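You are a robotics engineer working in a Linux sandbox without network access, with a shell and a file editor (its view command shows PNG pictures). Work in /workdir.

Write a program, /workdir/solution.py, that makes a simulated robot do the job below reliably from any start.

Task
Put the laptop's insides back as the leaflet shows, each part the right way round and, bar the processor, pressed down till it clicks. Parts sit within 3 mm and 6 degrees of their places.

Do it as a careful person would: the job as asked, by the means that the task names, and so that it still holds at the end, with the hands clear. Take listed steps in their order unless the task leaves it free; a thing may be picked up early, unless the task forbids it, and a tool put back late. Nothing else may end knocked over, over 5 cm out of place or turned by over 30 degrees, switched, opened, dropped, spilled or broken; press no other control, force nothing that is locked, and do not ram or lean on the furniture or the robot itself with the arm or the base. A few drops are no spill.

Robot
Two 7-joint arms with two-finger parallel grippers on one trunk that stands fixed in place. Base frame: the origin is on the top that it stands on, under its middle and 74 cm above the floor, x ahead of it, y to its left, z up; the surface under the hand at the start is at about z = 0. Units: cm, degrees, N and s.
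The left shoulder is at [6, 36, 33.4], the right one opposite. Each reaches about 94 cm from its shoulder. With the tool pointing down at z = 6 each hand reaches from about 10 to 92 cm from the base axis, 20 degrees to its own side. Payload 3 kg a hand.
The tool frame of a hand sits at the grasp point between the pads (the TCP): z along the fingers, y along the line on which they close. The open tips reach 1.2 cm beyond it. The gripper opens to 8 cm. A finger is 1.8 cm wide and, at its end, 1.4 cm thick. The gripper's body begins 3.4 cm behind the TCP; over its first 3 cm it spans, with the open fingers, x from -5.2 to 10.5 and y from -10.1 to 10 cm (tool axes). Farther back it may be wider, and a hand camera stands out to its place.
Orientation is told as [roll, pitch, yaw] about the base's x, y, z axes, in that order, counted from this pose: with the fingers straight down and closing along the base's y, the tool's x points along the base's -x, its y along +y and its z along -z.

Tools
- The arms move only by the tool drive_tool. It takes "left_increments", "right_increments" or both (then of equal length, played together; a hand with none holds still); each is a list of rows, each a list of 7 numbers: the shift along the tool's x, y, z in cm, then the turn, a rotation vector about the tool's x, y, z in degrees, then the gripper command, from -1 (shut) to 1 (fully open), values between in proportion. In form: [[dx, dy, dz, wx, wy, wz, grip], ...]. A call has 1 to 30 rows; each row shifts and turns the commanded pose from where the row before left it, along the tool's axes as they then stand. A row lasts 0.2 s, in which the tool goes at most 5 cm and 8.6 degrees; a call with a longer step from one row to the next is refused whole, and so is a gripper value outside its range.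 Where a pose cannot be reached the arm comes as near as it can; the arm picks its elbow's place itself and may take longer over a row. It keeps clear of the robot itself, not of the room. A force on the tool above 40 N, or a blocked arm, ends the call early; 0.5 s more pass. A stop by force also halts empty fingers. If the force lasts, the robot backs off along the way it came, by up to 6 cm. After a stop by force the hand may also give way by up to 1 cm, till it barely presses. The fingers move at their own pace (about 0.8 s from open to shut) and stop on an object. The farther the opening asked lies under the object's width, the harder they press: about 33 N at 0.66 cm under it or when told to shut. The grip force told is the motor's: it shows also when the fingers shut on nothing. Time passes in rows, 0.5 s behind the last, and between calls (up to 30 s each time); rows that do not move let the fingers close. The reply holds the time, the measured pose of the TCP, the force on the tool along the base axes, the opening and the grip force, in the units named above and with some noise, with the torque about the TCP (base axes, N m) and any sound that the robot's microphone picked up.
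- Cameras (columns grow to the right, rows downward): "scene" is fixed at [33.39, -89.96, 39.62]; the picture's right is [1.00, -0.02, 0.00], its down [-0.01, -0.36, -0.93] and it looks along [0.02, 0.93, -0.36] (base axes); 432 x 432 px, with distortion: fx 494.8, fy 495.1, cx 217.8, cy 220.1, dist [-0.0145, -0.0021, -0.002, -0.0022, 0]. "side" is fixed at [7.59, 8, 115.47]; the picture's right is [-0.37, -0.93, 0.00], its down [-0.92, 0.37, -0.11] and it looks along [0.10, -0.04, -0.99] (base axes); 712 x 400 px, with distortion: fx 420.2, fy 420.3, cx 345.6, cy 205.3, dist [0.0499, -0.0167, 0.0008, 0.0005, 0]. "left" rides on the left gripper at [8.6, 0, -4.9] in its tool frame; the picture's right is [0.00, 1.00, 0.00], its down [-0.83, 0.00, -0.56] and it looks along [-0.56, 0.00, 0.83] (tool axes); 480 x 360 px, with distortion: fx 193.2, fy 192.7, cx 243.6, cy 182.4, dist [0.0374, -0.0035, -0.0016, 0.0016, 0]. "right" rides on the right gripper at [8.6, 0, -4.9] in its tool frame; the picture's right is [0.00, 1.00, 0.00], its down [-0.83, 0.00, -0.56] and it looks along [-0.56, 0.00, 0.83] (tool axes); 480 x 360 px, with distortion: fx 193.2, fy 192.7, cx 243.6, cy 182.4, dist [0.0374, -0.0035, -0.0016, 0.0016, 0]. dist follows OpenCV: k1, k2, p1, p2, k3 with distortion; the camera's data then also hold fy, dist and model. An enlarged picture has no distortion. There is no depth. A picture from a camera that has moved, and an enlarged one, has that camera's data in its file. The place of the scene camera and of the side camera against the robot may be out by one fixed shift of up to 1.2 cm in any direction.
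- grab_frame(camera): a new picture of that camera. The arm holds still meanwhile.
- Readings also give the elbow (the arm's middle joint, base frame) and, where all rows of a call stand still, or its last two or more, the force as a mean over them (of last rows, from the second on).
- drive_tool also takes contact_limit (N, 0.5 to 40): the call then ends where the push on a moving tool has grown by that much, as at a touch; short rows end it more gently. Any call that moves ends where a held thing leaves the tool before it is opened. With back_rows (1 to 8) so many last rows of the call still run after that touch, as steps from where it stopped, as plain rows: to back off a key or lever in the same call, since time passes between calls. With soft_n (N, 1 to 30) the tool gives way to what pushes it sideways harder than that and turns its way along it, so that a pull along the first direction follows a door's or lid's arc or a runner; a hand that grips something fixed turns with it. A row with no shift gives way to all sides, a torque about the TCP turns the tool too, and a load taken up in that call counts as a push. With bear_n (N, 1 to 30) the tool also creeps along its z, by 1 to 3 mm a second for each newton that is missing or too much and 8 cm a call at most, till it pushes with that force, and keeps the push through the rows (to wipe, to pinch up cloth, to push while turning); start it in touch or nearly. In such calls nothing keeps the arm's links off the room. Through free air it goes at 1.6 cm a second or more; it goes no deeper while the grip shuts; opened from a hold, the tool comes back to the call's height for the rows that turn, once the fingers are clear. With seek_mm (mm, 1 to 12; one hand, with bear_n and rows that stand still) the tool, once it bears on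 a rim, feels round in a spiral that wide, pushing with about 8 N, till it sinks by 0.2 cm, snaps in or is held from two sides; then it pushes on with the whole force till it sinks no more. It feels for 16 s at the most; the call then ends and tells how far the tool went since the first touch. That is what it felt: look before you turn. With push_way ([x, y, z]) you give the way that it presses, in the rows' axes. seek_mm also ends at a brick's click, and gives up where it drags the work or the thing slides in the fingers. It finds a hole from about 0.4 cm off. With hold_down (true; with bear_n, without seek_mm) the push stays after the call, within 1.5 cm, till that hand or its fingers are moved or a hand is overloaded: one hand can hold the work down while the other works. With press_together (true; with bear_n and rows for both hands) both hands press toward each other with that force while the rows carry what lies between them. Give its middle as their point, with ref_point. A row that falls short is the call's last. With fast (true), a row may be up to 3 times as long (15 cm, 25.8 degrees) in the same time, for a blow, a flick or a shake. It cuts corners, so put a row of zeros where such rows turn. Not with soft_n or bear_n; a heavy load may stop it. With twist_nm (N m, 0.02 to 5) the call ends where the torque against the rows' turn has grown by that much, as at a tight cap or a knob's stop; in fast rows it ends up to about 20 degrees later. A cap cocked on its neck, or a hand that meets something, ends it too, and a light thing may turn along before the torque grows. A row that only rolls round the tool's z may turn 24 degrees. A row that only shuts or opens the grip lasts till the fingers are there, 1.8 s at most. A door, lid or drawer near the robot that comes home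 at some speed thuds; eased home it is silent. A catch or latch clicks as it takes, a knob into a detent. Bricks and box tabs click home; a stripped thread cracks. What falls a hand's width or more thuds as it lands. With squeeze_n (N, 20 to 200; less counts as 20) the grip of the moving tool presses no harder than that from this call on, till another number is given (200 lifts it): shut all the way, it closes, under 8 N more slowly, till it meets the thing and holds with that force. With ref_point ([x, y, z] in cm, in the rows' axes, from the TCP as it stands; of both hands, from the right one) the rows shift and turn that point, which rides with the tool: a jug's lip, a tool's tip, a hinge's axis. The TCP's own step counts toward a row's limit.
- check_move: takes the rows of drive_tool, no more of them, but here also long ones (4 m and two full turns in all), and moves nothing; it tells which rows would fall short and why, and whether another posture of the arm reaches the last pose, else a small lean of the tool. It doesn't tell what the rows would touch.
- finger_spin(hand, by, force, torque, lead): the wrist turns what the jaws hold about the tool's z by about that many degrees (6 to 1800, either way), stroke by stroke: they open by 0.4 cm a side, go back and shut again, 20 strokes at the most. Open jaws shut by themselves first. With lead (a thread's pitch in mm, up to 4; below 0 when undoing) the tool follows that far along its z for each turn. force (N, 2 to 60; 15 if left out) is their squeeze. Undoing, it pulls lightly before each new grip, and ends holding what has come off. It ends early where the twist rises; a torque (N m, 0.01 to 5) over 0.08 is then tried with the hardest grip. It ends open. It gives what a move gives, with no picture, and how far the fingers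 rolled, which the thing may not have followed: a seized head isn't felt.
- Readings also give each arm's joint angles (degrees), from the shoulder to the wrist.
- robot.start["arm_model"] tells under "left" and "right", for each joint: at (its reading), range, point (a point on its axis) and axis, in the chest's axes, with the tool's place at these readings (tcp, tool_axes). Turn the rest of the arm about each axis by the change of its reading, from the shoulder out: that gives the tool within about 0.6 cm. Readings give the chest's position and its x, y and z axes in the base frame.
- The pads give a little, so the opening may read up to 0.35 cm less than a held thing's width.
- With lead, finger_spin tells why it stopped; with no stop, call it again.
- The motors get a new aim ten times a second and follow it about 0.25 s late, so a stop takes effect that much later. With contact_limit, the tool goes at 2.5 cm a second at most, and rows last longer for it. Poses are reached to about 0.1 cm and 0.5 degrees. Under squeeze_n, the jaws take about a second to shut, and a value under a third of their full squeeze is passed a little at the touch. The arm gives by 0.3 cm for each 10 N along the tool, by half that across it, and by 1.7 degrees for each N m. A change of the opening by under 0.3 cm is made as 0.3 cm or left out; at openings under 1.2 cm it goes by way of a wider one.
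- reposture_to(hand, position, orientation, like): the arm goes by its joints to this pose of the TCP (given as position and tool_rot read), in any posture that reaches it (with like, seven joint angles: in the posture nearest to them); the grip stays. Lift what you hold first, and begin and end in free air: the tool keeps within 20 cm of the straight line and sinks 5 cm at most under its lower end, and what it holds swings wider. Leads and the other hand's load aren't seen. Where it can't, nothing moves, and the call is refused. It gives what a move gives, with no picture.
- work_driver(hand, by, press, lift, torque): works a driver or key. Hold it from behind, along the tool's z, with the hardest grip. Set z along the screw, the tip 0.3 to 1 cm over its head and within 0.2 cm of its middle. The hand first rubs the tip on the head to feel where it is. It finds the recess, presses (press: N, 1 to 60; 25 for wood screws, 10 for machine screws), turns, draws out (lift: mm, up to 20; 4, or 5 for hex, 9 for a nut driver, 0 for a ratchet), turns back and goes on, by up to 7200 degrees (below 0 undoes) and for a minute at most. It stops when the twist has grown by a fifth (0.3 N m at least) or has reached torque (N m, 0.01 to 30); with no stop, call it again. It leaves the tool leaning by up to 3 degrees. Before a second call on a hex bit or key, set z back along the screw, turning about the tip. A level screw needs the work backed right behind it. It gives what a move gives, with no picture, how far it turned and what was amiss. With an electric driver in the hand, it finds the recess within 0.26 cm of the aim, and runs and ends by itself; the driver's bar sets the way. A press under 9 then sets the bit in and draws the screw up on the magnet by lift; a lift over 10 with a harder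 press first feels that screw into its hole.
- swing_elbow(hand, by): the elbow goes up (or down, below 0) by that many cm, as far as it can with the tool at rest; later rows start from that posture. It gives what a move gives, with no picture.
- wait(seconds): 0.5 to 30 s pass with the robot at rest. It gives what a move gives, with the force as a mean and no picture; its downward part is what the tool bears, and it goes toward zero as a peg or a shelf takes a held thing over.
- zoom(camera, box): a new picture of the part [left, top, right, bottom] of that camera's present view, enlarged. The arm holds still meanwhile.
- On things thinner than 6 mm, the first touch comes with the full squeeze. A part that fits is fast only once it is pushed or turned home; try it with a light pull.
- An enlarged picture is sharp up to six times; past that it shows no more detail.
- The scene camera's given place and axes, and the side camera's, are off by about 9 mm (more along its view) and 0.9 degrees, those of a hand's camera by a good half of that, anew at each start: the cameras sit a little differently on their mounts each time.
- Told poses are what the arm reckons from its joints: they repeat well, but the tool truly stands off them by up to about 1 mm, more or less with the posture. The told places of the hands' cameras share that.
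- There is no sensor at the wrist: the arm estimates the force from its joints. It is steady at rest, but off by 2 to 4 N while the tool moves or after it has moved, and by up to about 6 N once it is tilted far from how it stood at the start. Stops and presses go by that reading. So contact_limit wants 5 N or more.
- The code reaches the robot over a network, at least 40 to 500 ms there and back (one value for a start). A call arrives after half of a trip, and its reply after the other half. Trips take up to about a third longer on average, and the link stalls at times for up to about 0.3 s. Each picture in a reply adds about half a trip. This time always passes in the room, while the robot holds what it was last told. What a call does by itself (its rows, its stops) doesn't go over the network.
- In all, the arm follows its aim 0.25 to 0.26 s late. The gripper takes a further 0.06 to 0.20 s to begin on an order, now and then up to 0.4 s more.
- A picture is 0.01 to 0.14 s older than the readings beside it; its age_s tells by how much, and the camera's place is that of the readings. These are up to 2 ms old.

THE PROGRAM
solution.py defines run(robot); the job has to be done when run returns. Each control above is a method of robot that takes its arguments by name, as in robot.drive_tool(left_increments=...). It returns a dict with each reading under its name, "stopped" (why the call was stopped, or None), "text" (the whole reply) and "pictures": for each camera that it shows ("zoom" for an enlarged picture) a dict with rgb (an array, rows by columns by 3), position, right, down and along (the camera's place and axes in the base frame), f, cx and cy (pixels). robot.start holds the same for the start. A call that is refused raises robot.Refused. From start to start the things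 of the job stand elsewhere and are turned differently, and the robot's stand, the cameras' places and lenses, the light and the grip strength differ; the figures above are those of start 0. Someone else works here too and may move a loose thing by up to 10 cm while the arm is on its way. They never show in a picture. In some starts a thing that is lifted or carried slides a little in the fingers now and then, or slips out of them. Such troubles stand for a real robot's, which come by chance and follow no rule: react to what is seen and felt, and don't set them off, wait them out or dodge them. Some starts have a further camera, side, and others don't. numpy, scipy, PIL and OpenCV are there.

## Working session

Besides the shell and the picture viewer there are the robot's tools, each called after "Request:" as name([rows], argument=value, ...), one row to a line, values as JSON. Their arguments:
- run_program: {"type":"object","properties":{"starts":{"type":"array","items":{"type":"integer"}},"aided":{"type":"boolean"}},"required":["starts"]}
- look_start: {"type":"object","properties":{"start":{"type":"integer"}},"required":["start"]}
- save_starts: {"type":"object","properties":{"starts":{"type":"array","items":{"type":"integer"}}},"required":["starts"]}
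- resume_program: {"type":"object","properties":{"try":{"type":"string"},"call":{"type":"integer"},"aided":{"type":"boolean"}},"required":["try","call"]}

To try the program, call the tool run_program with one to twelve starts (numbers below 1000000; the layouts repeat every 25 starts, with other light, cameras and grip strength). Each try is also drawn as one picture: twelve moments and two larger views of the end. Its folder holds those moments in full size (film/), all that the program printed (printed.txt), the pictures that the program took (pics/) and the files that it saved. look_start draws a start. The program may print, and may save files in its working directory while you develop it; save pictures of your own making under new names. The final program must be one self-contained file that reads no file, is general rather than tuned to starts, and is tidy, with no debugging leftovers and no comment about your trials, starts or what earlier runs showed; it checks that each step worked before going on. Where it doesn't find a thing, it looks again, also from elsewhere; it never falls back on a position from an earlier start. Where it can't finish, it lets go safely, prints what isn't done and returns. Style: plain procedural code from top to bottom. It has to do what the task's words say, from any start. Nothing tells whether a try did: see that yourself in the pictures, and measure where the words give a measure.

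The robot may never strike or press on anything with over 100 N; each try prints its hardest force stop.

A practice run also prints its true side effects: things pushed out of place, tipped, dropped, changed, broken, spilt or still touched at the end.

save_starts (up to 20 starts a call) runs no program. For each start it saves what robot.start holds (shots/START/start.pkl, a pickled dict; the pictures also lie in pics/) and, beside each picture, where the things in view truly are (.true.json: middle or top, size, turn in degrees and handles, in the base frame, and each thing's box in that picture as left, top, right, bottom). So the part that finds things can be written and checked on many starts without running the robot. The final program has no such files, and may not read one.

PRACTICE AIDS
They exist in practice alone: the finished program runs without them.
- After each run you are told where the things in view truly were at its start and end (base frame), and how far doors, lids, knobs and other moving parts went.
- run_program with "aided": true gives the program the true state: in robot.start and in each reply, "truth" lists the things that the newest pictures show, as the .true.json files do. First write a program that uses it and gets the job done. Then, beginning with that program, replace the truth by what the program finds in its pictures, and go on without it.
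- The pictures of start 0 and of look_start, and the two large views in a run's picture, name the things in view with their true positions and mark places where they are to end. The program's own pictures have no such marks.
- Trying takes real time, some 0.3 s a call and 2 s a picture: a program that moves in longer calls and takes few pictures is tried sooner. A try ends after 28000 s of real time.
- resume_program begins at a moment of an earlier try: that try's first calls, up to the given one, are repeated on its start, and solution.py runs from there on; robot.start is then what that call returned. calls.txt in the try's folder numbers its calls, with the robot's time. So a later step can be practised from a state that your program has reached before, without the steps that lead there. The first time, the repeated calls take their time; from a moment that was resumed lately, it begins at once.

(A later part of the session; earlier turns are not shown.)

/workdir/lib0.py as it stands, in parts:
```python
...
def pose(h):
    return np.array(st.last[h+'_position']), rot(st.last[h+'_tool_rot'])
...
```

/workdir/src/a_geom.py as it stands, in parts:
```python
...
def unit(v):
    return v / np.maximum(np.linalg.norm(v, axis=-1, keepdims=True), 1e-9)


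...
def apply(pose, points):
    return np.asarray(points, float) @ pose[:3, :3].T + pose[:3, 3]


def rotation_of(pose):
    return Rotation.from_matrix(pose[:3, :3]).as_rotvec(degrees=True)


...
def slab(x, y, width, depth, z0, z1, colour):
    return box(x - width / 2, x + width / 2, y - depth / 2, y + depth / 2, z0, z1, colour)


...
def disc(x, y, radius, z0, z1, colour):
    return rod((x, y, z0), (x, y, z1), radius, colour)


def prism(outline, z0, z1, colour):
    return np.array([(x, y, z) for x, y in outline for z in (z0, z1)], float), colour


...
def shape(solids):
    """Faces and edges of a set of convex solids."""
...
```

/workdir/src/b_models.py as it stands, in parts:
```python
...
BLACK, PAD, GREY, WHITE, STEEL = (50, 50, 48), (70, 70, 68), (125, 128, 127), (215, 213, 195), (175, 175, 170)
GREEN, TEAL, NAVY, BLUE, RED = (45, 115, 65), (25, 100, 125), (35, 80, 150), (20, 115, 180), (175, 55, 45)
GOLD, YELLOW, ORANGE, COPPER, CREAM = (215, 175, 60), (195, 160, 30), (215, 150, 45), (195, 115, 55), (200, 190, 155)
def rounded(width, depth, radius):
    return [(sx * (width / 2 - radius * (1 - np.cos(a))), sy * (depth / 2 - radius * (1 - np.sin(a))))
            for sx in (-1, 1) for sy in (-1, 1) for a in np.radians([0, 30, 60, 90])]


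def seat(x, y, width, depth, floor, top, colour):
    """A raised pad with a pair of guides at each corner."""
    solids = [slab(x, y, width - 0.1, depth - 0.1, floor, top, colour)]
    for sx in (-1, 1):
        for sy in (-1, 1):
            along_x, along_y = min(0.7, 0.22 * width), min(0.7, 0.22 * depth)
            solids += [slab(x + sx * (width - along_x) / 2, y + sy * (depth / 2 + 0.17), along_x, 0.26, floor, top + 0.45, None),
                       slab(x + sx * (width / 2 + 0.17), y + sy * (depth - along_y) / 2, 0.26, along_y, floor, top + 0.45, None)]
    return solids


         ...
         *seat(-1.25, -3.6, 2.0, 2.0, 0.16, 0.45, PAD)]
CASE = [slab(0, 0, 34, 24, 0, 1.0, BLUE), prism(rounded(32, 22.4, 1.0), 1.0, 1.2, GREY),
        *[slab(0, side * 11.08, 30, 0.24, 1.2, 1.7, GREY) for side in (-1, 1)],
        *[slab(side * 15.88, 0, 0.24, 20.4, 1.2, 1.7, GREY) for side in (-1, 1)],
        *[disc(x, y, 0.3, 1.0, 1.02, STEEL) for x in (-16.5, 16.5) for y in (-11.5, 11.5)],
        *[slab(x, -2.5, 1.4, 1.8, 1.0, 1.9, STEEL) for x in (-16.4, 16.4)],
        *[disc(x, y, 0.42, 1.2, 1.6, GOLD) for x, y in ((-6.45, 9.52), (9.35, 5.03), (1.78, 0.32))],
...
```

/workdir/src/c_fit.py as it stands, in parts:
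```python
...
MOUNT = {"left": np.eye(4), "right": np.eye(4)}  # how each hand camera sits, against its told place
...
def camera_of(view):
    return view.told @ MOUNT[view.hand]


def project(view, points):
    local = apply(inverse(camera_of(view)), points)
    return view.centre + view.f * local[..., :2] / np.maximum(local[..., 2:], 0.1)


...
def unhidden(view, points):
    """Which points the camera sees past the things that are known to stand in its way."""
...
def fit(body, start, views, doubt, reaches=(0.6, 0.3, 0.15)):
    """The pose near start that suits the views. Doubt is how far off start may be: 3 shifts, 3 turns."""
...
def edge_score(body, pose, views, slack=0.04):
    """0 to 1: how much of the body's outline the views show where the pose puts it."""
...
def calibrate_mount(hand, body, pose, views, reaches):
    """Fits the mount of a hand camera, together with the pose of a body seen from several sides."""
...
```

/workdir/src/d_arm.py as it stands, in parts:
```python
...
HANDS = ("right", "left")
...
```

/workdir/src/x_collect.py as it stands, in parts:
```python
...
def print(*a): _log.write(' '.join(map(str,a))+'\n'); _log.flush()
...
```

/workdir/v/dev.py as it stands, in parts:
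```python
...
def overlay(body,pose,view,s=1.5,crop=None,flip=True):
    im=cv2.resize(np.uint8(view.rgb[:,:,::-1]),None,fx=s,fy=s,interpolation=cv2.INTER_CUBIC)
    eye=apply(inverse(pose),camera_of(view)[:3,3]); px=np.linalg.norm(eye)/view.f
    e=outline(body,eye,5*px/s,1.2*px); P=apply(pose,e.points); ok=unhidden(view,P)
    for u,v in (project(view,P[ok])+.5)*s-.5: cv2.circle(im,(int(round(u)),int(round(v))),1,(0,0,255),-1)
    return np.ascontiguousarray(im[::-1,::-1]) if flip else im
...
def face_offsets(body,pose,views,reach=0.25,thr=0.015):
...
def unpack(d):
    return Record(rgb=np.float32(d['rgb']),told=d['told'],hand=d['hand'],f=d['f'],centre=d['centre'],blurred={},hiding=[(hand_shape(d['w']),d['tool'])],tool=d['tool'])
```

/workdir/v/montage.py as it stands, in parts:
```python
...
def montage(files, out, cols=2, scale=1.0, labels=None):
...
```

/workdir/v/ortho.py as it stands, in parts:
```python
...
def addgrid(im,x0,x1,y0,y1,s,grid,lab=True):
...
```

View /workdir/start0/pics/000_side.png

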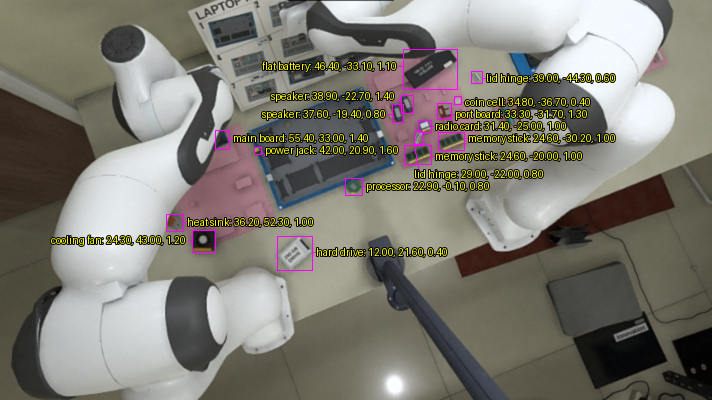

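```bash
cd /workdir; cat v/ortho.py v/montage.py; python3 - <<'P'
import pickle
d=pickle.load(open('runs/023_start0/data.pkl','rb'))
for t in d['truth']: print(t)
print(len(d['calib']),len(d['survey']),len(d['close']))
P
```

```text
import numpy as np, cv2
def camT(p):
    if 'T' in p: return p['T']
    T=np.eye(4); T[:3,:3]=np.c_[p['right'],p['down'],p['along']]; T[:3,3]=p['position']; return T
def ortho(p,F,x0,x1,y0,y1,z,s,T=None,grid=1.0,lab=True):
    """F: model->base; plane z in model frame; s px/cm"""
    T=camT(p) if T is None else T
    xs=x0+(np.arange(int((x1-x0)*s))+.5)/s; ys=y1-(np.arange(int((y1-y0)*s))+.5)/s
    X,Y=np.meshgrid(xs,ys); P=np.stack([X,Y,X*0+z,X*0+1],-1)@(np.linalg.inv(T)@F).T
    u=(p['cx']+p['f']*P[...,0]/P[...,2]).astype('f4'); v=(p['cy']+p['f']*P[...,1]/P[...,2]).astype('f4')
    im=cv2.remap(np.ascontiguousarray(p['rgb'][:,:,::-1]),u,v,cv2.INTER_CUBIC)
    ok=(u>=0)&(u<p['rgb'].shape[1]-1)&(v>=0)&(v<p['rgb'].shape[0]-1)
    if grid: im=addgrid(im,x0,x1,y0,y1,s,grid,lab)
    return im,ok
def addgrid(im,x0,x1,y0,y1,s,grid,lab=True):
    im=im.copy()
    for x in np.arange(np.ceil(x0/grid)*grid,x1,grid):
        for y in np.arange(np.ceil(y0/grid)*grid,y1,grid):
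            cv2.drawMarker(im,(int((x-x0)*s),int((y1-y)*s)),(0,255,255),cv2.MARKER_CROSS,5,1)
        if lab: cv2.putText(im,'%g'%round(x,1),(int((x-x0)*s)-8,im.shape[0]-3),0,0.4,(0,255,0),1)
    for y in np.arange(np.ceil(y0/grid)*grid,y1,grid):
        if lab: cv2.putText(im,'%g'%round(y,1),(1,int((y1-y)*s)+4),0,0.4,(0,255,0),1)
    return im
def frame(x,y,z,yaw):
    a=np.radians(yaw); F=np.eye(4); F[:2,:2]=[[np.cos(a),-np.sin(a)],[np.sin(a),np.cos(a)]]; F[:3,3]=x,y,z; return F
import sys, cv2, numpy as np
def montage(files, out, cols=2, scale=1.0, labels=None):
    ims=[cv2.imread(f) if isinstance(f,str) else f for f in files]
    ims=[cv2.resize(i,None,fx=scale,fy=scale,interpolation=cv2.INTER_CUBIC if scale>1 else cv2.INTER_AREA) for i in ims]
    h=max(i.shape[0] for i in ims); w=max(i.shape[1] for i in ims)
    rows=(len(ims)+cols-1)//cols
    M=np.zeros((rows*h,cols*w,3),np.uint8)
    for k,i in enumerate(ims):
        if labels: cv2.putText(i,str(labels[k]),(3,14),0,0.5,(0,255,255),1)
        r,c=divmod(k,cols); M[r*h:r*h+i.shape[0],c*w:c*w+i.shape[1]]=i
    cv2.imwrite(out,M)
if __name__=='__main__':
    montage(sys.argv[4:],sys.argv[1],int(sys.argv[2]),float(sys.argv[3]),labels=[f.split('/')[-1][:-4] for f in sys.argv[4:]])
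{'name': 'processor', 'centre': [22.9, -0.1, 0.8], 'size': [3.5, 3.5, 0.4], 'yaw': -69.0, 'tilt': 15, 'foot_top_z': [0.0, 1.6]}
{'name': 'main board', 'centre': [55.4, 33.0, 1.4], 'size': [17.0, 10.5, 1.8], 'yaw': -177.0, 'tilt': 3, 'foot_top_z': [0.0, 2.8]}
{'name': 'cooling fan', 'centre': [24.3, 43.0, 1.2], 'size': [5.6, 5.6, 1.1], 'yaw': 67.0, 'tilt': 7, 'foot_top_z': [0.2, 2.2]}
{'name': 'hard drive', 'centre': [12.0, 21.6, 0.4], 'size': [7.8, 5.4, 0.8], 'yaw': -71.0, 'tilt': 0, 'foot_top_z': [0.0, 0.8]}
{'name': 'flat battery', 'centre': [46.4, -33.1, 1.1], 'size': [15.0, 5.4, 0.9], 'yaw': 103.0, 'tilt': 5, 'foot_top_z': [0.0, 2.2]}
{'name': 'speaker', 'centre': [37.6, -19.4, 0.8], 'size': [1.8, 4.8, 1.1], 'yaw': -97.0, 'tilt': 0, 'foot_top_z': [0.2, 1.3]}
{'name': 'speaker', 'centre': [38.9, -22.7, 1.4], 'size': [1.8, 4.8, 1.1], 'yaw': -90.0, 'tilt': 0, 'foot_top_z': [0.8, 1.9]}
{'name': 'lid hinge', 'centre': [29.0, -22.0, 0.8], 'size': [3.2, 1.4, 1.2], 'yaw': 137.0, 'tilt': 0, 'foot_top_z': [0.2, 1.5]}
{'name': 'lid hinge', 'centre': [39.0, -44.3, 0.6], 'size': [3.2, 1.4, 1.2], 'yaw': -171.0, 'tilt': 0, 'foot_top_z': [0.0, 1.3]}
{'name': 'power jack', 'centre': [42.0, 20.9, 1.6], 'size': [1.6, 1.4, 1.2], 'yaw': -178.0, 'tilt': 0, 'foot_top_z': [1.0, 2.2]}
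{'name': 'port board', 'centre': [33.3, -31.7, 1.3], 'size': [2.8, 4.0, 1.0], 'yaw': -97.0, 'tilt': 15, 'foot_top_z': [0.2, 2.3]}
{'name': 'memory stick', 'centre': [24.6, -20.0, 1.0], 'size': [6.8, 3.0, 0.4], 'yaw': -90.0, 'tilt': 0, 'foot_top_z': [0.8, 1.2]}
{'name': 'memory stick', 'centre': [24.6, -30.2, 1.0], 'size': [6.8, 3.0, 0.4], 'yaw': -90.0, 'tilt': 0, 'foot_top_z': [0.8, 1.2]}
{'name': 'radio card', 'centre': [31.4, -25.0, 1.0], 'size': [3.0, 2.7, 0.4], 'yaw': -90.0, 'tilt': 0, 'foot_top_z': [0.8, 1.2]}
{'name': 'coin cell', 'centre': [34.8, -36.7, 0.4], 'size': [2.0, 2.0, 0.3], 'yaw': -94.0, 'tilt': 0, 'foot_top_z': [0.2, 0.5]}
{'name': 'heat sink', 'centre': [36.2, 52.3, 1.0], 'size': [14.5, 3.0, 2.4], 'yaw': -142.0, 'tilt': 6, 'foot_top_z': [-1.0, 2.9]}
32 20 14
```

```bash
cd /workdir; cat > v/cal.py <<'P'
exec(open('/workdir/v/dev.py').read())
FILES={int(f.split('start')[1].split('/')[0]):f for f in sorted(glob.glob('/workdir/runs/02[34]_start*/data.pkl'))}
def load(n):
    d=pickle.load(open(FILES[n],'rb')); return d
def calib(d,verbose=True):
    case=shape(CASE); res={}
    for h in HANDS:
        MOUNT[h]=np.eye(4)
        vs=[unpack(v) for v in d['calib'] if v['hand']==h]
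        if len(vs)<8: continue
        p=d['case'].copy()
        t=time.time()
        p=fit(case,p,vs[::3],[.5,.5,.5,1,1,1],(1.2,))
        p=calibrate_mount(h,case,p,vs,(1.5,1.2,1.0,0.7,0.5,0.3,0.2,0.15,0.12))
        res[h]=(p,vs)
        if verbose: print(h,len(vs),'case',p[:3,3],rotation_of(p),'mount',MOUNT[h][:3,3],rotation_of(MOUNT[h]),'score %.2f'%edge_score(case,p,vs),'%.1fs'%(time.time()-t))
    return res
if __name__=='__main__':
    for n in (0,6,1,5):
        d=load(n); print(n,d['case'][:3,3]); calib(d)
P
python3 v/cal.py
```

```text
0 [36.9   4.08  0.51]
right 16 case [36.24  3.85  0.14] [  0.04  -0.06 -89.56] mount [ 0.03 -0.17  0.36] [ 0.61 -0.49 -0.54] score 0.50 3.1s
left 16 case [36.18  3.98 -0.01] [  0.14   0.   -89.9 ] mount [-0.03 -0.23 -0.59] [ 0.44  0.44 -0.49] score 0.53 3.2s
6 [ 36.3  -15.95  -0.55]
right 16 case [ 36.23 -15.95   0.07] [  0.15   0.12 -89.78] mount [-0.14  0.13 -0.82] [0.45 0.3  0.23] score 0.48 2.6s
left 20 case [ 36.23 -16.01  -0.03] [  0.15   0.07 -90.08] mount [ 0.37 -0.16 -0.07] [ 0.54  0.28 -0.36] score 0.50 3.7s
1 [36.74 -1.42  0.45]
right 32 case [36.26 -1.04  0.13] [  0.06   0.05 -89.81] mount [-0.09 -0.19  0.34] [ 0.46  0.42 -0.46] score 0.51 5.7s
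left 32 case [36.57 -0.92 -0.11] [  0.62   0.4  -89.02] mount [0.06 0.16 0.32] [-0.11  0.44 -0.57] score 0.18 5.0s
5 [35.6  -6.06 -0.5 ]
right 32 case [36.24 -6.02  0.12] [  0.06   0.03 -90.1 ] mount [-0.13  0.17 -0.72] [-0.43  0.15  0.13] score 0.52 4.8s
left 32 case [36.25 -6.06 -0.01] [  0.09   0.06 -89.98] mount [-0.21  0.31 -0.72] [0.34 0.39 0.2 ] score 0.52 5.0s
```

```bash
cd /workdir; cat > /tmp/a.py <<'P'
exec(open('/workdir/v/cal.py').read().split("if __name__")[0])
d=load(5); r=calib(d)
p,vs=r['right']
ims=[overlay(shape(CASE),p,v,1.5) for v in (vs[4],vs[13],vs[18],vs[23])]
montage(ims,'v/m1.png',2)
face_offsets(shape(CASE),p,vs)
P
python3 /tmp/a.py
```

```text
right 32 case [36.24 -6.02  0.12] [  0.06   0.03 -90.1 ] mount [-0.13  0.17 -0.72] [-0.43  0.15  0.13] score 0.52 5.3s
left 32 case [36.25 -6.06 -0.01] [  0.09   0.06 -89.98] mount [-0.21  0.31 -0.72] [0.34 0.39 0.2 ] score 0.52 5.3s
  0 [0.  0.  0.5] x0=-17.23(-0.23) x1=17.20(+0.20) y0=-11.77(+0.23) y1=12.16(+0.16) z1=0.84(-0.16)
  1 [-0.   0.   1.1] cxy=[-0.   -0.12] dr=0.01
  2 [  0.  -11.1   1.4] y0=-10.83(+0.37) y1=-10.82(+0.14) z0=1.45(+0.25) z1=1.64(-0.06)
  3 [ 0.  11.1  1.4] y0=10.99(+0.03) y1=11.21 z0=1.17(-0.03) z1=1.64(-0.06)
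  4 [-15.9   0.    1.4] x0=-16.03(-0.03) x1=-15.80(-0.04) z0=1.17(-0.03) z1=1.65(-0.05)
  5 [15.9  0.   1.4] x0=15.70(-0.06) x1=15.95(-0.05) z0=1.01(-0.19) z1=1.72(+0.02)
  6 [-16.5 -11.5   1. ] cxy=[-16.56 -11.43] dr=-0.00
  7 [-16.5  11.5   1. ] cxy=[-16.54  11.53] dr=-0.01
  8 [ 16.5 -11.5   1. ] cxy=[ 16.61 -11.29] dr=0.01
  9 [16.5 11.5  1. ] cxy=[16.54 11.52] dr=-0.01
  10 [-16.4  -2.5   1.4] x0=-17.09 x1=-15.78(-0.08) y0=-3.38(+0.02) y1=-1.59 z1=1.84(-0.06)
  11 [16.4 -2.5  1.4] x0=15.66(-0.04) x1=17.02(-0.08) y0=-3.39 y1=-1.63(-0.03) z1=1.87(-0.03)
  12 [-6.4  9.5  1.4] cxy=[-6.41  9.53] dr=-0.00 z0=1.22(+0.02) z1=1.50(-0.10)
  13 [9.4 5.  1.4] cxy=[9.35 5.03] dr=0.00 z0=1.26(+0.06) z1=1.53(-0.07)
  14 [1.8 0.3 1.4] cxy=[1.77 0.34] dr=0.00 z0=1.25(+0.05) z1=1.52(-0.08)
  15 [-12.6   9.6   1.2] x0=-14.18(-0.08) x1=-11.03(-0.03) y0=8.91 y1=10.26(+0.06) z0=1.21 z1=1.24(-0.06)
  24 [13.1  9.6  1.2] x0=11.57 x1=14.73(+0.05) y0=8.90 y1=10.25(+0.05) z0=1.20 z1=1.29
  33 [-12.2   2.2   1.2] x0=-14.97(-0.04) x1=-9.43 y0=-0.55 y1=4.96 z0=1.24(+0.04) z1=1.26(-0.04)
  42 [14.6  5.8  1.2] x0=13.76(-0.07) x1=15.34 y0=5.11(-0.04) y1=6.45 z0=1.28(+0.08) z1=1.29
  51 [14.   1.   1.2] x0=12.56(-0.07) x1=15.33 y0=-0.98(+0.02) y1=2.95(+0.05) z0=1.27(+0.07) z1=1.30
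  60 [-14.3  -6.6   1.2] x0=-15.17(-0.05) x1=-13.42 y0=-8.93(+0.02) y1=-4.20(+0.05) z0=1.21 z1=1.27(-0.03)
  69 [14.3 -6.6  1.2] x0=13.35(-0.07) x1=15.13 y0=-8.97(-0.02) y1=-4.23(+0.02) z0=1.27(+0.07) z1=1.29
  78 [-8.1 -6.1  1.2] x0=-11.98 x1=-4.26(+0.03) y0=-8.74(-0.02) y1=-3.42 z0=1.24(+0.04) z1=1.26(-0.04)
  87 [ 4.4 -6.1  1.2] x0=-2.99 x1=11.93(+0.03) y0=-8.76(-0.04) y1=-3.43 z0=1.24(+0.04) z1=1.28(-0.02)
```

View /workdir/v/m1.png

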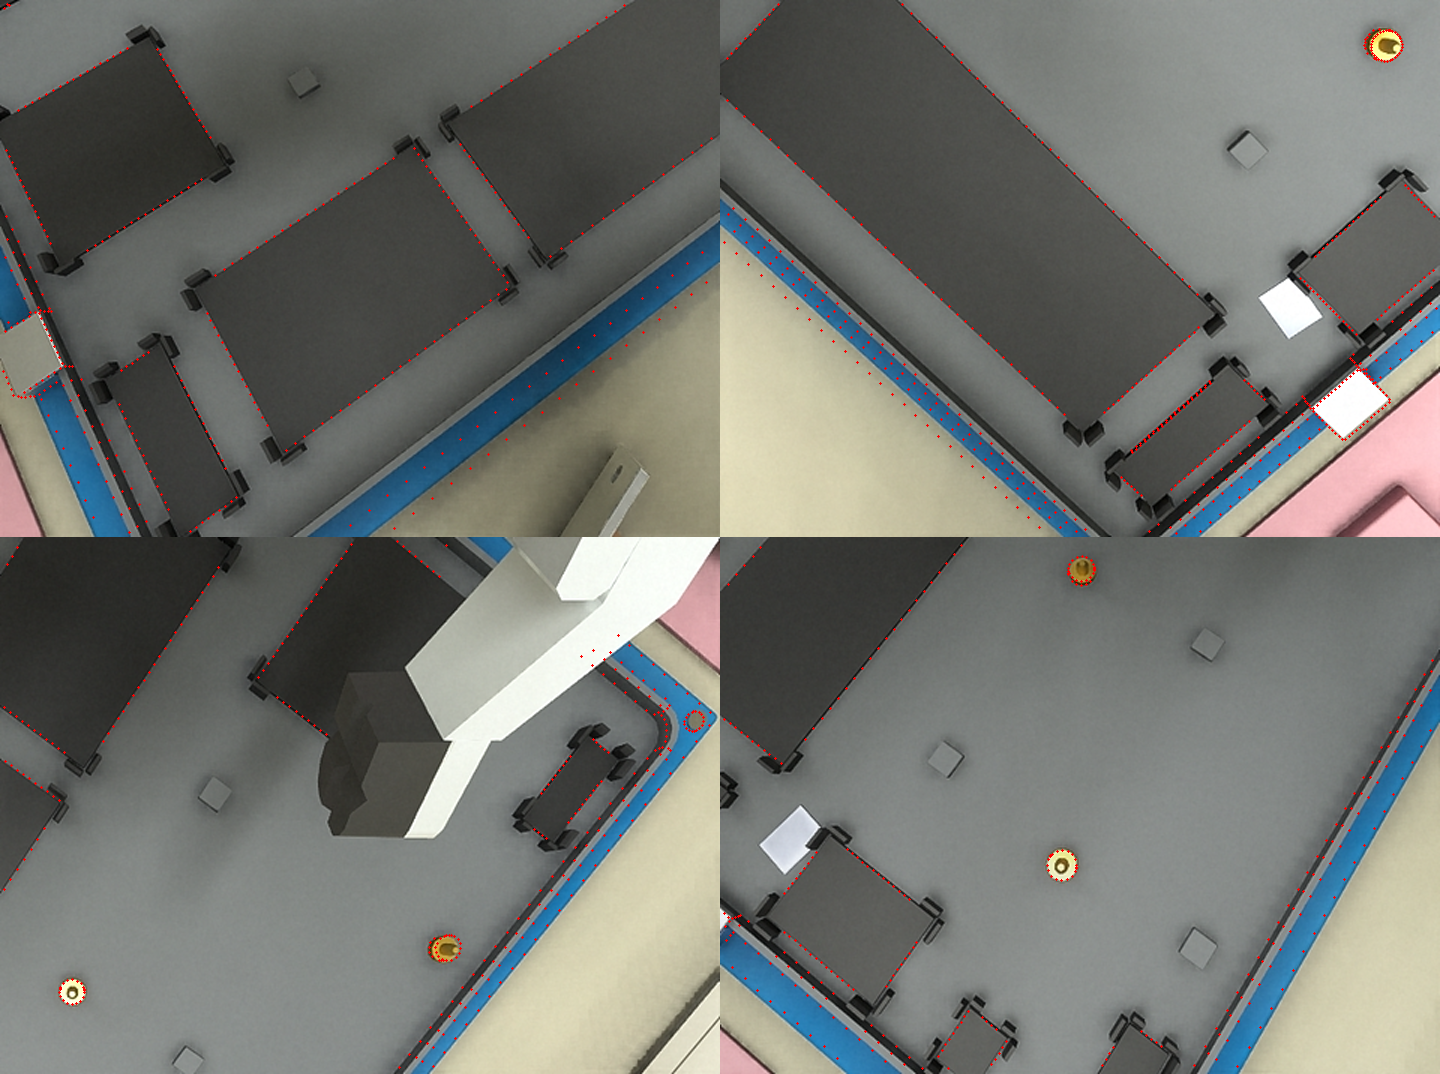

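```bash
cd /workdir; cat >> v/cal.py <<'P'
P
cat > v/mos.py <<'P'
def mosaic(views,pose,x0,x1,y0,y1,z,s,grid=1.0,steep=None):
    ims=[]
    xs=x0+(np.arange(int((x1-x0)*s))+.5)/s; ys=y1-(np.arange(int((y1-y0)*s))+.5)/s
    X,Y=np.meshgrid(xs,ys); P=apply(pose,np.stack([X,Y,X*0+z],-1))
    for v in views:
        px=project(v,P); im=cv2.remap(v.rgb[:,:,::-1].copy(),np.float32(px),None,cv2.INTER_CUBIC)
        ok=unhidden(v,P[::6,::6].reshape(-1,3)).reshape(P[::6,::6].shape[:2]).astype(np.uint8)
        ok=cv2.resize(cv2.erode(ok,np.ones((3,3))),P.shape[1::-1],interpolation=cv2.INTER_NEAREST)>0
        if steep: ok&=unit(camera_of(v)[:3,3]-P)@pose[:3,2]>np.cos(np.radians(steep))
        im[~ok]=np.nan; ims.append(im)
    import warnings; warnings.simplefilter('ignore')
    m=np.uint8(np.clip(np.nan_to_num(np.nanmedian(np.array(ims,np.float32),0)),0,255))
    return O.addgrid(m,x0,x1,y0,y1,s,grid) if grid else m
P
cat > /tmp/a.py <<'P'
exec(open('/workdir/v/cal.py').read().split("if __name__")[0]); exec(open('/workdir/v/mos.py').read())
d=load(5); r=calib(d)
p,vs=r['right']
cv2.imwrite('v/m1.png',mosaic(vs,p,-18.5,18.5,-13.5,13.5,1.25,40))
P
python3 /tmp/a.py
```

```text
bash:  3667 Killed                     python3 /tmp/a.py
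```

View /workdir/v/m1.png

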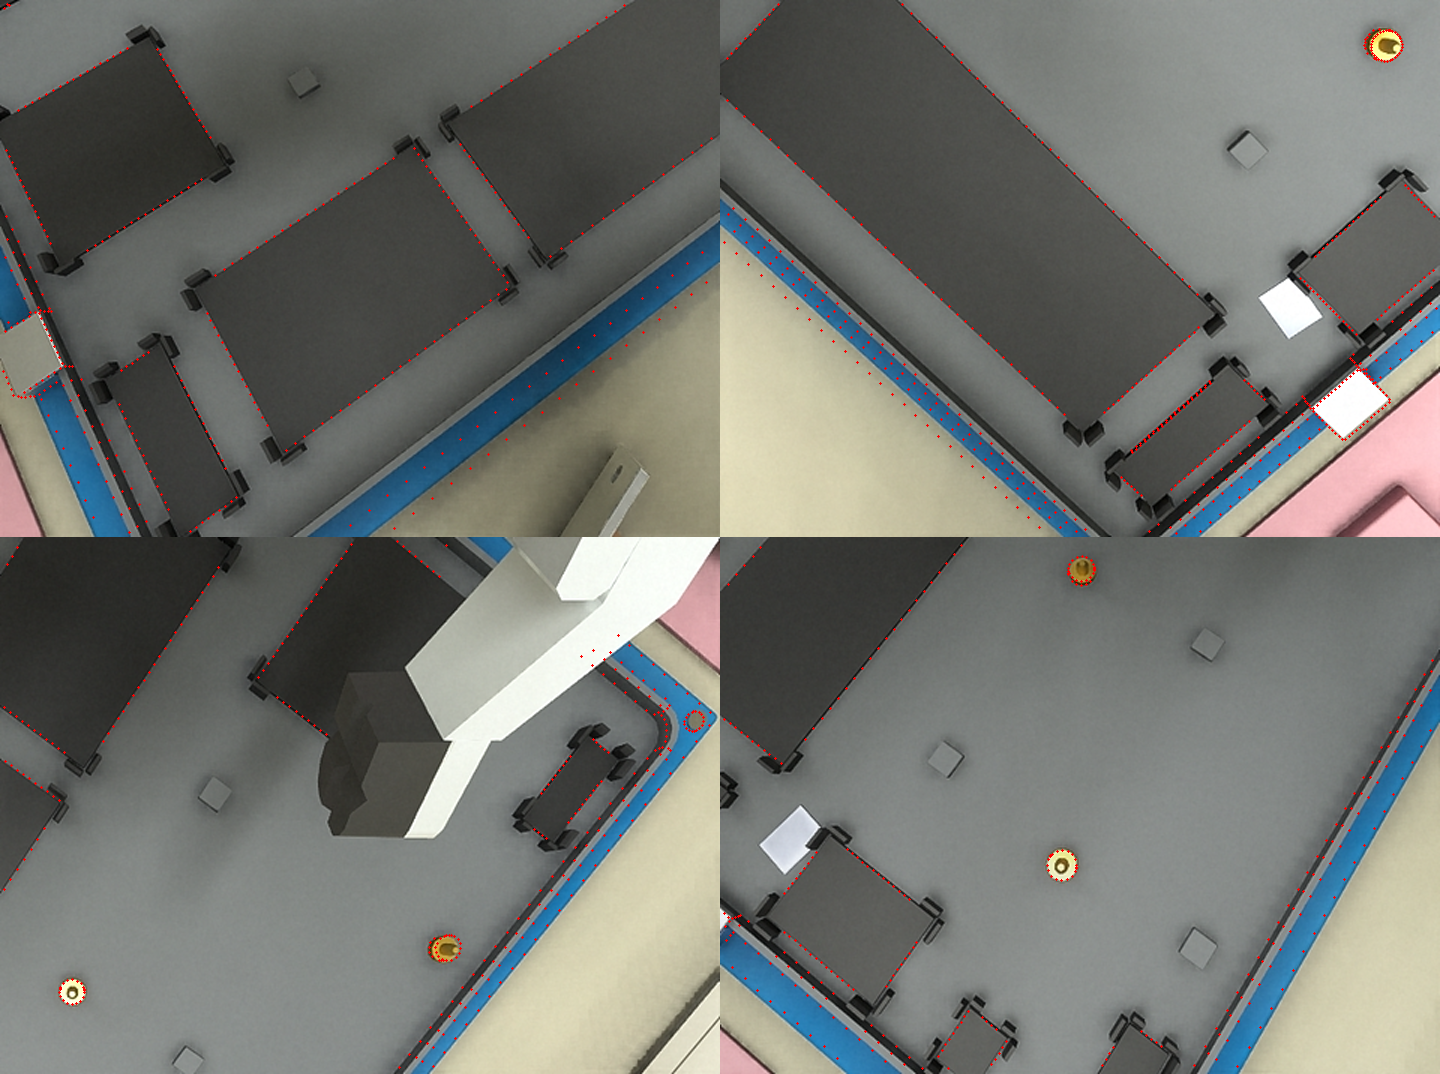

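```bash
cd /workdir; free -m | head -2; cat > v/mos.py <<'P'
def mosaic(views,pose,x0,x1,y0,y1,z,s,grid=1.0,steep=None,power=0):
    xs=x0+(np.arange(int((x1-x0)*s))+.5)/s; ys=y1-(np.arange(int((y1-y0)*s))+.5)/s
    X,Y=np.meshgrid(xs,ys); P=apply(pose,np.stack([X,Y,X*0+z],-1)).astype('f4')
    S=np.zeros(P.shape,'f4'); W=np.zeros(P.shape[:2],'f4')+1e-20
    for v in views:
        px=project(v,P); im=cv2.remap(v.rgb[:,:,::-1].copy(),np.float32(px),None,cv2.INTER_CUBIC)
        Q=P[::8,::8]
        ok=unhidden(v,Q.reshape(-1,3)).reshape(Q.shape[:2]).astype(np.uint8)
        c=unit(camera_of(v)[:3,3]-Q)@pose[:3,2]
        w=cv2.erode(ok,np.ones((3,3)))*np.float32(c)**power
        if steep: w=w*(c>np.cos(np.radians(steep)))
        w=cv2.resize(np.float32(w),P.shape[1::-1],interpolation=cv2.INTER_NEAREST)
        S+=im*w[...,None]; W+=w
    m=np.uint8(np.clip(S/W[...,None],0,255))
    return O.addgrid(m,x0,x1,y0,y1,s,grid) if grid else m
P
sed -i 's/1.25,40))/1.25,40,power=30))/' /tmp/a.py; python3 /tmp/a.py
```

```text
               total        used        free      shared  buff/cache   available
Mem:            3984         247        3826          13          69        3737
right 32 case [36.24 -6.02  0.12] [  0.06   0.03 -90.1 ] mount [-0.13  0.17 -0.72] [-0.43  0.15  0.13] score 0.52 5.3s
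left 32 case [36.25 -6.06 -0.01] [  0.09   0.06 -89.98] mount [-0.21  0.31 -0.72] [0.34 0.39 0.2 ] score 0.52 5.5s
```

View /workdir/v/m1.png

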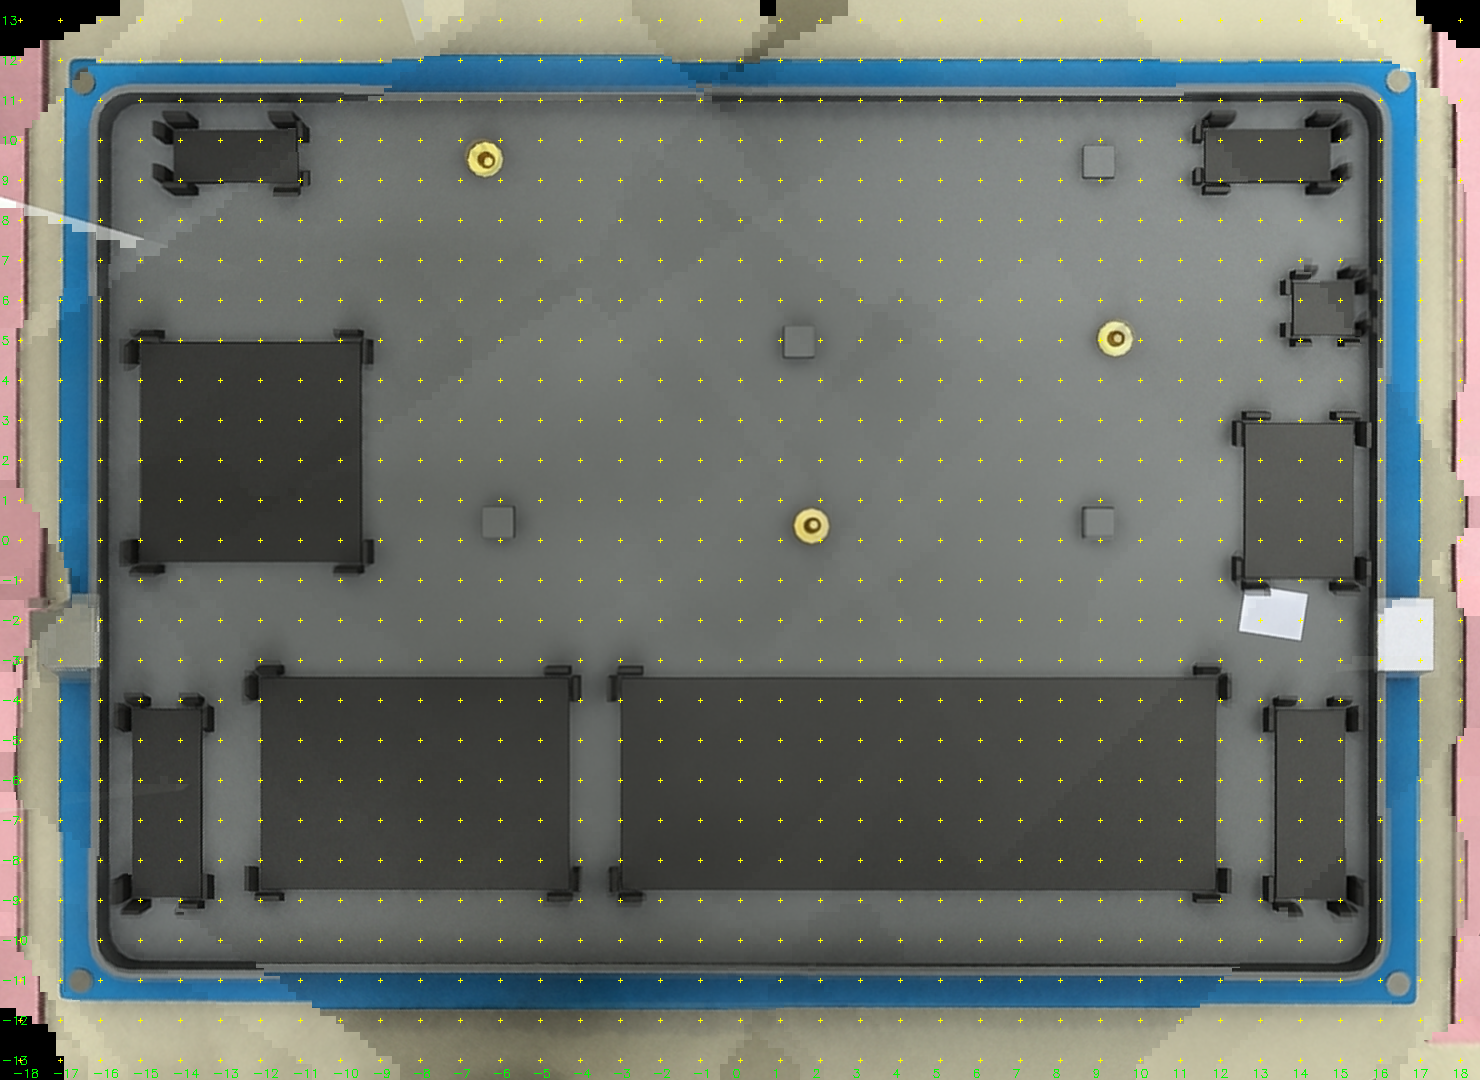

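```bash
cd /workdir; python3 - <<'P'
s=open('src/b_models.py').read()
a=s.index('CASE = ['); b=s.index('PINK = ')
s=s[:a]+'''CASE = [slab(0, 0, 34.2, 24.0, 0, 1.0, BLUE), prism(rounded(32, 22, 1.0), 1.0, 1.2, GREY),
        *[slab(0, side * 10.89, 30, 0.22, 1.2, 1.7, GREY) for side in (-1, 1)],
        *[slab(side * 15.89, 0, 0.22, 20, 1.2, 1.7, GREY) for side in (-1, 1)],
        *[disc(x, y, 0.3, 1.0, 1.02, STEEL) for x in (-16.55, 16.55) for y in (-11.4, 11.4)],
        *[slab(x, -2.7, 1.4, 1.8, 1.0, 1.9, STEEL) for x in (-16.4, 16.4)],
        *[disc(x, y, 0.42, 1.2, 1.55, GOLD) for x, y in ((-6.41, 9.33), (9.35, 4.83), (1.77, 0.14))],
        *[slab(1.45 + x, 4.75 + y, 0.8, 0.8, 1.2, 1.55, GREY) for x, y in ((-7.5, -4.5), (7.5, -4.5), (0, 0), (7.5, 4.5))],
        *seat(-12.6, 9.37, 3.2, 1.4, 1.2, 1.27, PAD), *seat(13.15, 9.37, 3.2, 1.4, 1.2, 1.27, PAD),
        *seat(-12.2, 2.0, 5.6, 5.6, 1.2, 1.27, PAD), *seat(14.55, 5.58, 1.6, 1.4, 1.2, 1.27, PAD),
        *seat(13.95, 0.78, 2.8, 4.0, 1.2, 1.27, PAD), *seat(-14.28, -6.78, 1.8, 4.8, 1.2, 1.27, PAD),
        *seat(14.28, -6.78, 1.8, 4.8, 1.2, 1.27, PAD), *seat(-8.12, -6.28, 7.8, 5.4, 1.2, 1.27, PAD),
        *seat(4.47, -6.28, 15, 5.4, 1.2, 1.27, PAD)]
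'''+s[b:]
s=s.replace("slab(x, y, width - 0.1, depth - 0.1, floor, top, colour)","slab(x, y, width - 0.06, depth - 0.06, floor, top, colour)")
open('src/b_models.py','w').write(s)
P
cat > v/mkcal.py <<'P'
exec(open('/workdir/v/cal.py').read().split("if __name__")[0])
out={}
for n in FILES:
    d=load(n); print(n); r=calib(d); out[n]={h:(MOUNT[h].copy(),r[h][0]) for h in r}
    if n in (5,12): face_offsets(shape(CASE),*r['right'])
pickle.dump(out,open('/workdir/v/mounts.pkl','wb'))
P
python3 v/mkcal.py
```

```text
0
right 16 case [36.43  3.86  0.14] [ -0.02  -0.07 -89.7 ] mount [ 0.03 -0.18  0.35] [ 0.6  -0.47 -0.44] score 0.55 3.5s
left 16 case [36.37  3.99 -0.  ] [  0.09   0.   -89.76] mount [-0.03 -0.25 -0.61] [ 0.41  0.4  -0.67] score 0.62 3.7s
6
right 16 case [ 36.43 -15.94   0.08] [  0.08   0.1  -89.93] mount [-0.15  0.11 -0.84] [0.41 0.34 0.33] score 0.58 3.6s
left 20 case [ 36.42 -16.01  -0.02] [  0.09   0.1  -89.84] mount [ 0.36 -0.18 -0.08] [ 0.51  0.25 -0.63] score 0.59 4.3s
1
right 32 case [36.45 -1.04  0.11] [  0.03   0.02 -89.76] mount [-0.1  -0.23  0.34] [ 0.38  0.42 -0.56] score 0.63 6.6s
left 32 case [36.4  -0.96 -0.03] [  0.05   0.01 -89.93] mount [0.41 0.61 0.33] [0.32 0.39 0.38] score 0.58 5.6s
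10
right 32 case [36.47  4.09  0.1 ] [  0.29   0.13 -89.87] mount [-0.23  0.02 -0.06] [ 0.19  0.09 -0.3 ] score 0.59 5.7s
left 32 case [36.4   4.06 -0.01] [  0.22   0.18 -90.16] mount [ 0.29  0.7  -1.35] [ 0.12 -0.09 -0.11] score 0.58 6.0s
12
right 32 case [36.49  3.95  0.05] [  0.18  -0.05 -89.74] mount [-0.38 -0.16  0.48] [-0.15  0.08 -0.58] score 0.58 5.8s
left 32 case [36.42  3.97 -0.08] [  0.2   -0.1  -90.01] mount [-0.34  0.41 -1.04] [-0.38  0.16  0.13] score 0.61 5.4s
  0 [0.  0.  0.5] x0=-17.19(-0.09) x1=17.17(+0.07) y0=-11.94(+0.06) y1=11.93(-0.07) z1=0.90(-0.10)
  1 [-0.   0.   1.1] cxy=[ 0.   -0.01] dr=-0.06 z1=1.07(-0.13)
  2 [  0.  -10.9   1.4] y0=-11.01 y1=-10.76(+0.02) z0=0.96(-0.24) z1=1.68(-0.02)
  3 [ 0.  10.9  1.4] y0=10.76(-0.02) y1=10.98(-0.02) z0=1.25(+0.05) z1=1.73(+0.03)
  4 [-15.9   0.    1.4] x0=-16.00 x1=-15.76(+0.02) z0=1.24(+0.04) z1=1.70
  5 [15.9  0.   1.4] x0=15.73(-0.05) x1=15.98(-0.02) z0=1.01(-0.19) z1=1.69
  6 [-16.6 -11.4   1. ] cxy=[-16.59 -11.38] dr=-0.01
  7 [-16.6  11.4   1. ] cxy=[-16.55  11.4 ] dr=0.00
  8 [ 16.6 -11.4   1. ] cxy=[ 16.59 -11.37] dr=0.00
  9 [16.6 11.4  1. ] cxy=[16.59 11.38] dr=0.01
  10 [-16.4  -2.7   1.4] x0=-17.06(+0.04) x1=-15.68(+0.02) y0=-3.58(+0.02) y1=-1.80 z1=1.88(-0.02)
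  11 [16.4 -2.7  1.4] x0=15.65(-0.05) x1=17.02(-0.08) y0=-3.58(+0.02) y1=-1.81 z1=1.90
  12 [-6.4  9.3  1.4] cxy=[-6.41  9.33] dr=0.00 z0=1.25(+0.05) z1=1.50(-0.05)
  13 [9.4 4.8 1.4] cxy=[9.36 4.84] dr=0.01 z0=1.27(+0.07) z1=1.52(-0.03)
  14 [1.8 0.1 1.4] cxy=[1.78 0.15] dr=0.00 z0=1.24(+0.04) z1=1.51(-0.04)
  15 [-6.   0.2  1.4] x0=-6.42(+0.03) x1=-5.64 y0=-0.15 y1=0.64
  16 [9.  0.2 1.4] x0=8.58(+0.03) x1=9.36 y0=-0.13(+0.02) y1=0.64 z0=1.23(+0.03) z1=1.48(-0.07)
  17 [1.4 4.8 1.4] x0=1.07(+0.02) x1=1.83(-0.02) y0=4.38(+0.03) y1=5.12(-0.03) z0=1.24(+0.04) z1=1.43(-0.12)
  18 [9.  9.3 1.4] x0=8.56 y0=8.82(-0.03) y1=9.61(-0.04)
  19 [-12.6   9.4   1.2] x0=-14.19(-0.02) x1=-11.01(+0.02) y0=8.71 y1=10.06(+0.02) z1=1.28
  28 [13.2  9.4  1.2] x0=11.55(-0.03) x1=14.71 y0=8.69 y1=10.04 z0=1.22(+0.02) z1=1.33(+0.06)
  37 [-12.2   2.    1.2] x0=-14.98 x1=-9.43 y0=-0.75(+0.02) y1=4.76 z1=1.26
  46 [14.5  5.6  1.2] x0=13.75(-0.03) x1=15.31 y0=4.90 y1=6.25 z1=1.33(+0.06)
  55 [13.9  0.8  1.2] x0=12.57 x1=15.33 y0=-1.16(+0.03) y1=2.76 z0=1.22(+0.02) z1=1.30(+0.03)
  64 [-14.3  -6.8   1.2] x0=-15.18(-0.03) x1=-13.42 y0=-9.16 y1=-4.40 z1=1.26
  73 [14.3 -6.8  1.2] x0=13.36(-0.05) x1=15.12(-0.03) y0=-9.14 y1=-4.41 z0=1.23(+0.03) z1=1.31(+0.04)
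  82 [-8.1 -6.3  1.2] x0=-11.99 x1=-4.25 y0=-8.96 y1=-3.62 z1=1.25(-0.02)
  91 [ 4.5 -6.3  1.2] x0=-2.98(+0.02) x1=11.94 y0=-8.96 y1=-3.62 z1=1.28
14
right 28 case [ 36.43 -16.02   0.1 ] [  0.1    0.06 -89.63] mount [-0.37  0.4   0.59] [-0.23  0.12 -0.65] score 0.42 4.9s
left 32 case [ 36.4  -15.96  -0.08] [  0.     0.11 -89.72] mount [ 0.32  0.24 -0.83] [ 0.05  0.09 -0.07] score 0.51 5.8s
2
right 28 case [ 36.48 -16.04   0.08] [  0.06   0.04 -90.09] mount [-0.05 -0.53  0.15] [ 0.15  0.17 -0.01] score 0.57 4.5s
left 12 case [ 36.4 -16.   -0. ] [  0.07   0.02 -90.28] mount [ 0.24 -0.2  -0.78] [-0.25  0.55  0.25] score 0.54 2.0s
21
right 32 case [36.48 -5.99  0.08] [  0.09  -0.12 -89.72] mount [-0.02  0.53  0.27] [ 0.23 -0.48 -0.61] score 0.57 5.2s
left 32 case [36.4  -6.11 -0.06] [  0.04  -0.11 -90.11] mount [-0.16  0.03 -0.75] [-0.33  0.52 -0.01] score 0.56 5.2s
22
right 28 case [ 36.42 -16.05   0.08] [  0.08   0.04 -90.05] mount [ 0.22 -0.03  0.13] [ 0.6  -0.32  0.22] score 0.61 4.4s
left 28 case [ 36.43 -15.94  -0.08] [  0.15   0.05 -90.02] mount [ 0.63 -0.11 -0.59] [ 0.47 -0.13  0.18] score 0.60 4.4s
23
right 28 case [ 36.39 -16.02   0.08] [ -0.01   0.15 -89.94] mount [ 0.42  0.54 -0.75] [ 0.15 -0.41  0.03] score 0.55 4.2s
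left 32 case [ 36.3  -16.06  -0.06] [  0.04   0.11 -90.24] mount [ 0.16 -0.26 -0.06] [-0.06 -0.16  0.34] score 0.51 4.9s
3
right 28 case [ 36.42 -16.02   0.09] [ -0.04   0.09 -89.97] mount [ 0.11  0.21 -0.99] [ 0.45  0.06 -0.06] score 0.61 4.3s
left 12 case [ 36.32 -16.09  -0.04] [ -0.03   0.02 -89.7 ] mount [-0.11 -0.06  0.75] [-0.5   0.71  0.38] score 0.59 1.9s
5
right 32 case [36.44 -6.02  0.11] [  0.04   0.03 -90.09] mount [-0.14  0.13 -0.72] [-0.53  0.16  0.08] score 0.62 5.1s
left 32 case [36.45 -6.06 -0.01] [  0.03   0.05 -90.05] mount [-0.22  0.28 -0.73] [0.26 0.42 0.22] score 0.62 5.0s
  0 [0.  0.  0.5] x0=-17.21(-0.11) x1=17.18(+0.08) y0=-11.95(+0.05) y1=11.96(-0.04) z1=0.89(-0.11)
  1 [-0.   0.   1.1] cxy=[0.01 0.02] dr=-0.07 z1=1.09(-0.11)
  2 [  0.  -10.9   1.4] y0=-11.01 y1=-10.79 z0=1.00(-0.20) z1=1.66(-0.04)
  3 [ 0.  10.9  1.4] y0=10.79 y1=11.01 z0=1.20 z1=1.68(-0.02)
  4 [-15.9   0.    1.4] x0=-16.00 x1=-15.77 z0=1.22(+0.02) z1=1.70
  5 [15.9  0.   1.4] x0=15.71(-0.07) x1=15.95(-0.05) z0=1.03(-0.17) z1=1.74(+0.04)
  6 [-16.6 -11.4   1. ] cxy=[-16.62 -11.37] dr=-0.01 z1=1.05(+0.03)
  7 [-16.6  11.4   1. ] cxy=[-16.6   11.38] dr=-0.01 z1=1.04(+0.02)
  8 [ 16.6 -11.4   1. ] cxy=[ 16.6  -11.39] dr=0.00 z1=1.07(+0.05)
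  9 [16.6 11.4  1. ] cxy=[16.59 11.39] dr=0.00
  10 [-16.4  -2.7   1.4] x0=-17.09 x1=-15.77(-0.07) y0=-3.59 y1=-1.80 z1=1.86(-0.04)
  11 [16.4 -2.7  1.4] x0=15.66(-0.04) x1=17.02(-0.08) y0=-3.57(+0.03) y1=-1.82(-0.02) z1=1.88(-0.02)
  12 [-6.4  9.3  1.4] cxy=[-6.41  9.34] dr=0.00 z0=1.24(+0.04) z1=1.50(-0.05)
  13 [9.4 4.8 1.4] cxy=[9.36 4.84] dr=0.00 z0=1.25(+0.05) z1=1.52(-0.03)
  14 [1.8 0.1 1.4] cxy=[1.78 0.15] dr=0.00 z0=1.25(+0.05) z1=1.51(-0.04)
  15 [-6.   0.2  1.4] x1=-5.62(+0.03) y0=-0.16 y1=0.65
  16 [9.  0.2 1.4] x0=8.57(+0.02) x1=9.35 y0=-0.15 y1=0.64 z0=1.23(+0.03) z1=1.49(-0.06)
  17 [1.4 4.8 1.4] x0=1.08(+0.03) x1=1.87(+0.02) y0=4.33(-0.02) y1=5.15 z0=1.23(+0.03) z1=1.52(-0.03)
  18 [9.  9.3 1.4] x0=8.58(+0.03) x1=9.35 y0=8.84 z0=1.23(+0.03) z1=1.48(-0.07)
  19 [-12.6   9.4   1.2] x0=-14.20(-0.03) x1=-11.03 y0=8.71 y1=10.07(+0.03) z1=1.25(-0.02)
  28 [13.2  9.4  1.2] x0=11.58 x1=14.75(+0.03) y0=8.72(+0.02) y1=10.07(+0.03) z1=1.28
  37 [-12.2   2.    1.2] x0=-14.98 x1=-9.43 y0=-0.75(+0.02) y1=4.76 z1=1.27
  46 [14.5  5.6  1.2] x0=13.77 x1=15.35(+0.03) y0=4.92 y1=6.26 z1=1.29(+0.02)
  55 [13.9  0.8  1.2] x0=12.57 x1=15.34(+0.02) y0=-1.17(+0.02) y1=2.77(+0.02) z1=1.29(+0.02)
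  64 [-14.3  -6.8   1.2] x0=-15.18(-0.03) x1=-13.42 y0=-9.15 y1=-4.41 z1=1.26
  73 [14.3 -6.8  1.2] x0=13.36(-0.05) x1=15.13(-0.02) y0=-9.15 y1=-4.42 z0=1.29(+0.09) z1=1.31(+0.04)
  82 [-8.1 -6.3  1.2] x0=-11.98 x1=-4.25 y0=-8.95 y1=-3.62 z1=1.26
  91 [ 4.5 -6.3  1.2] x0=-2.98(+0.02) x1=11.94 y0=-8.96 y1=-3.62 z1=1.28
```

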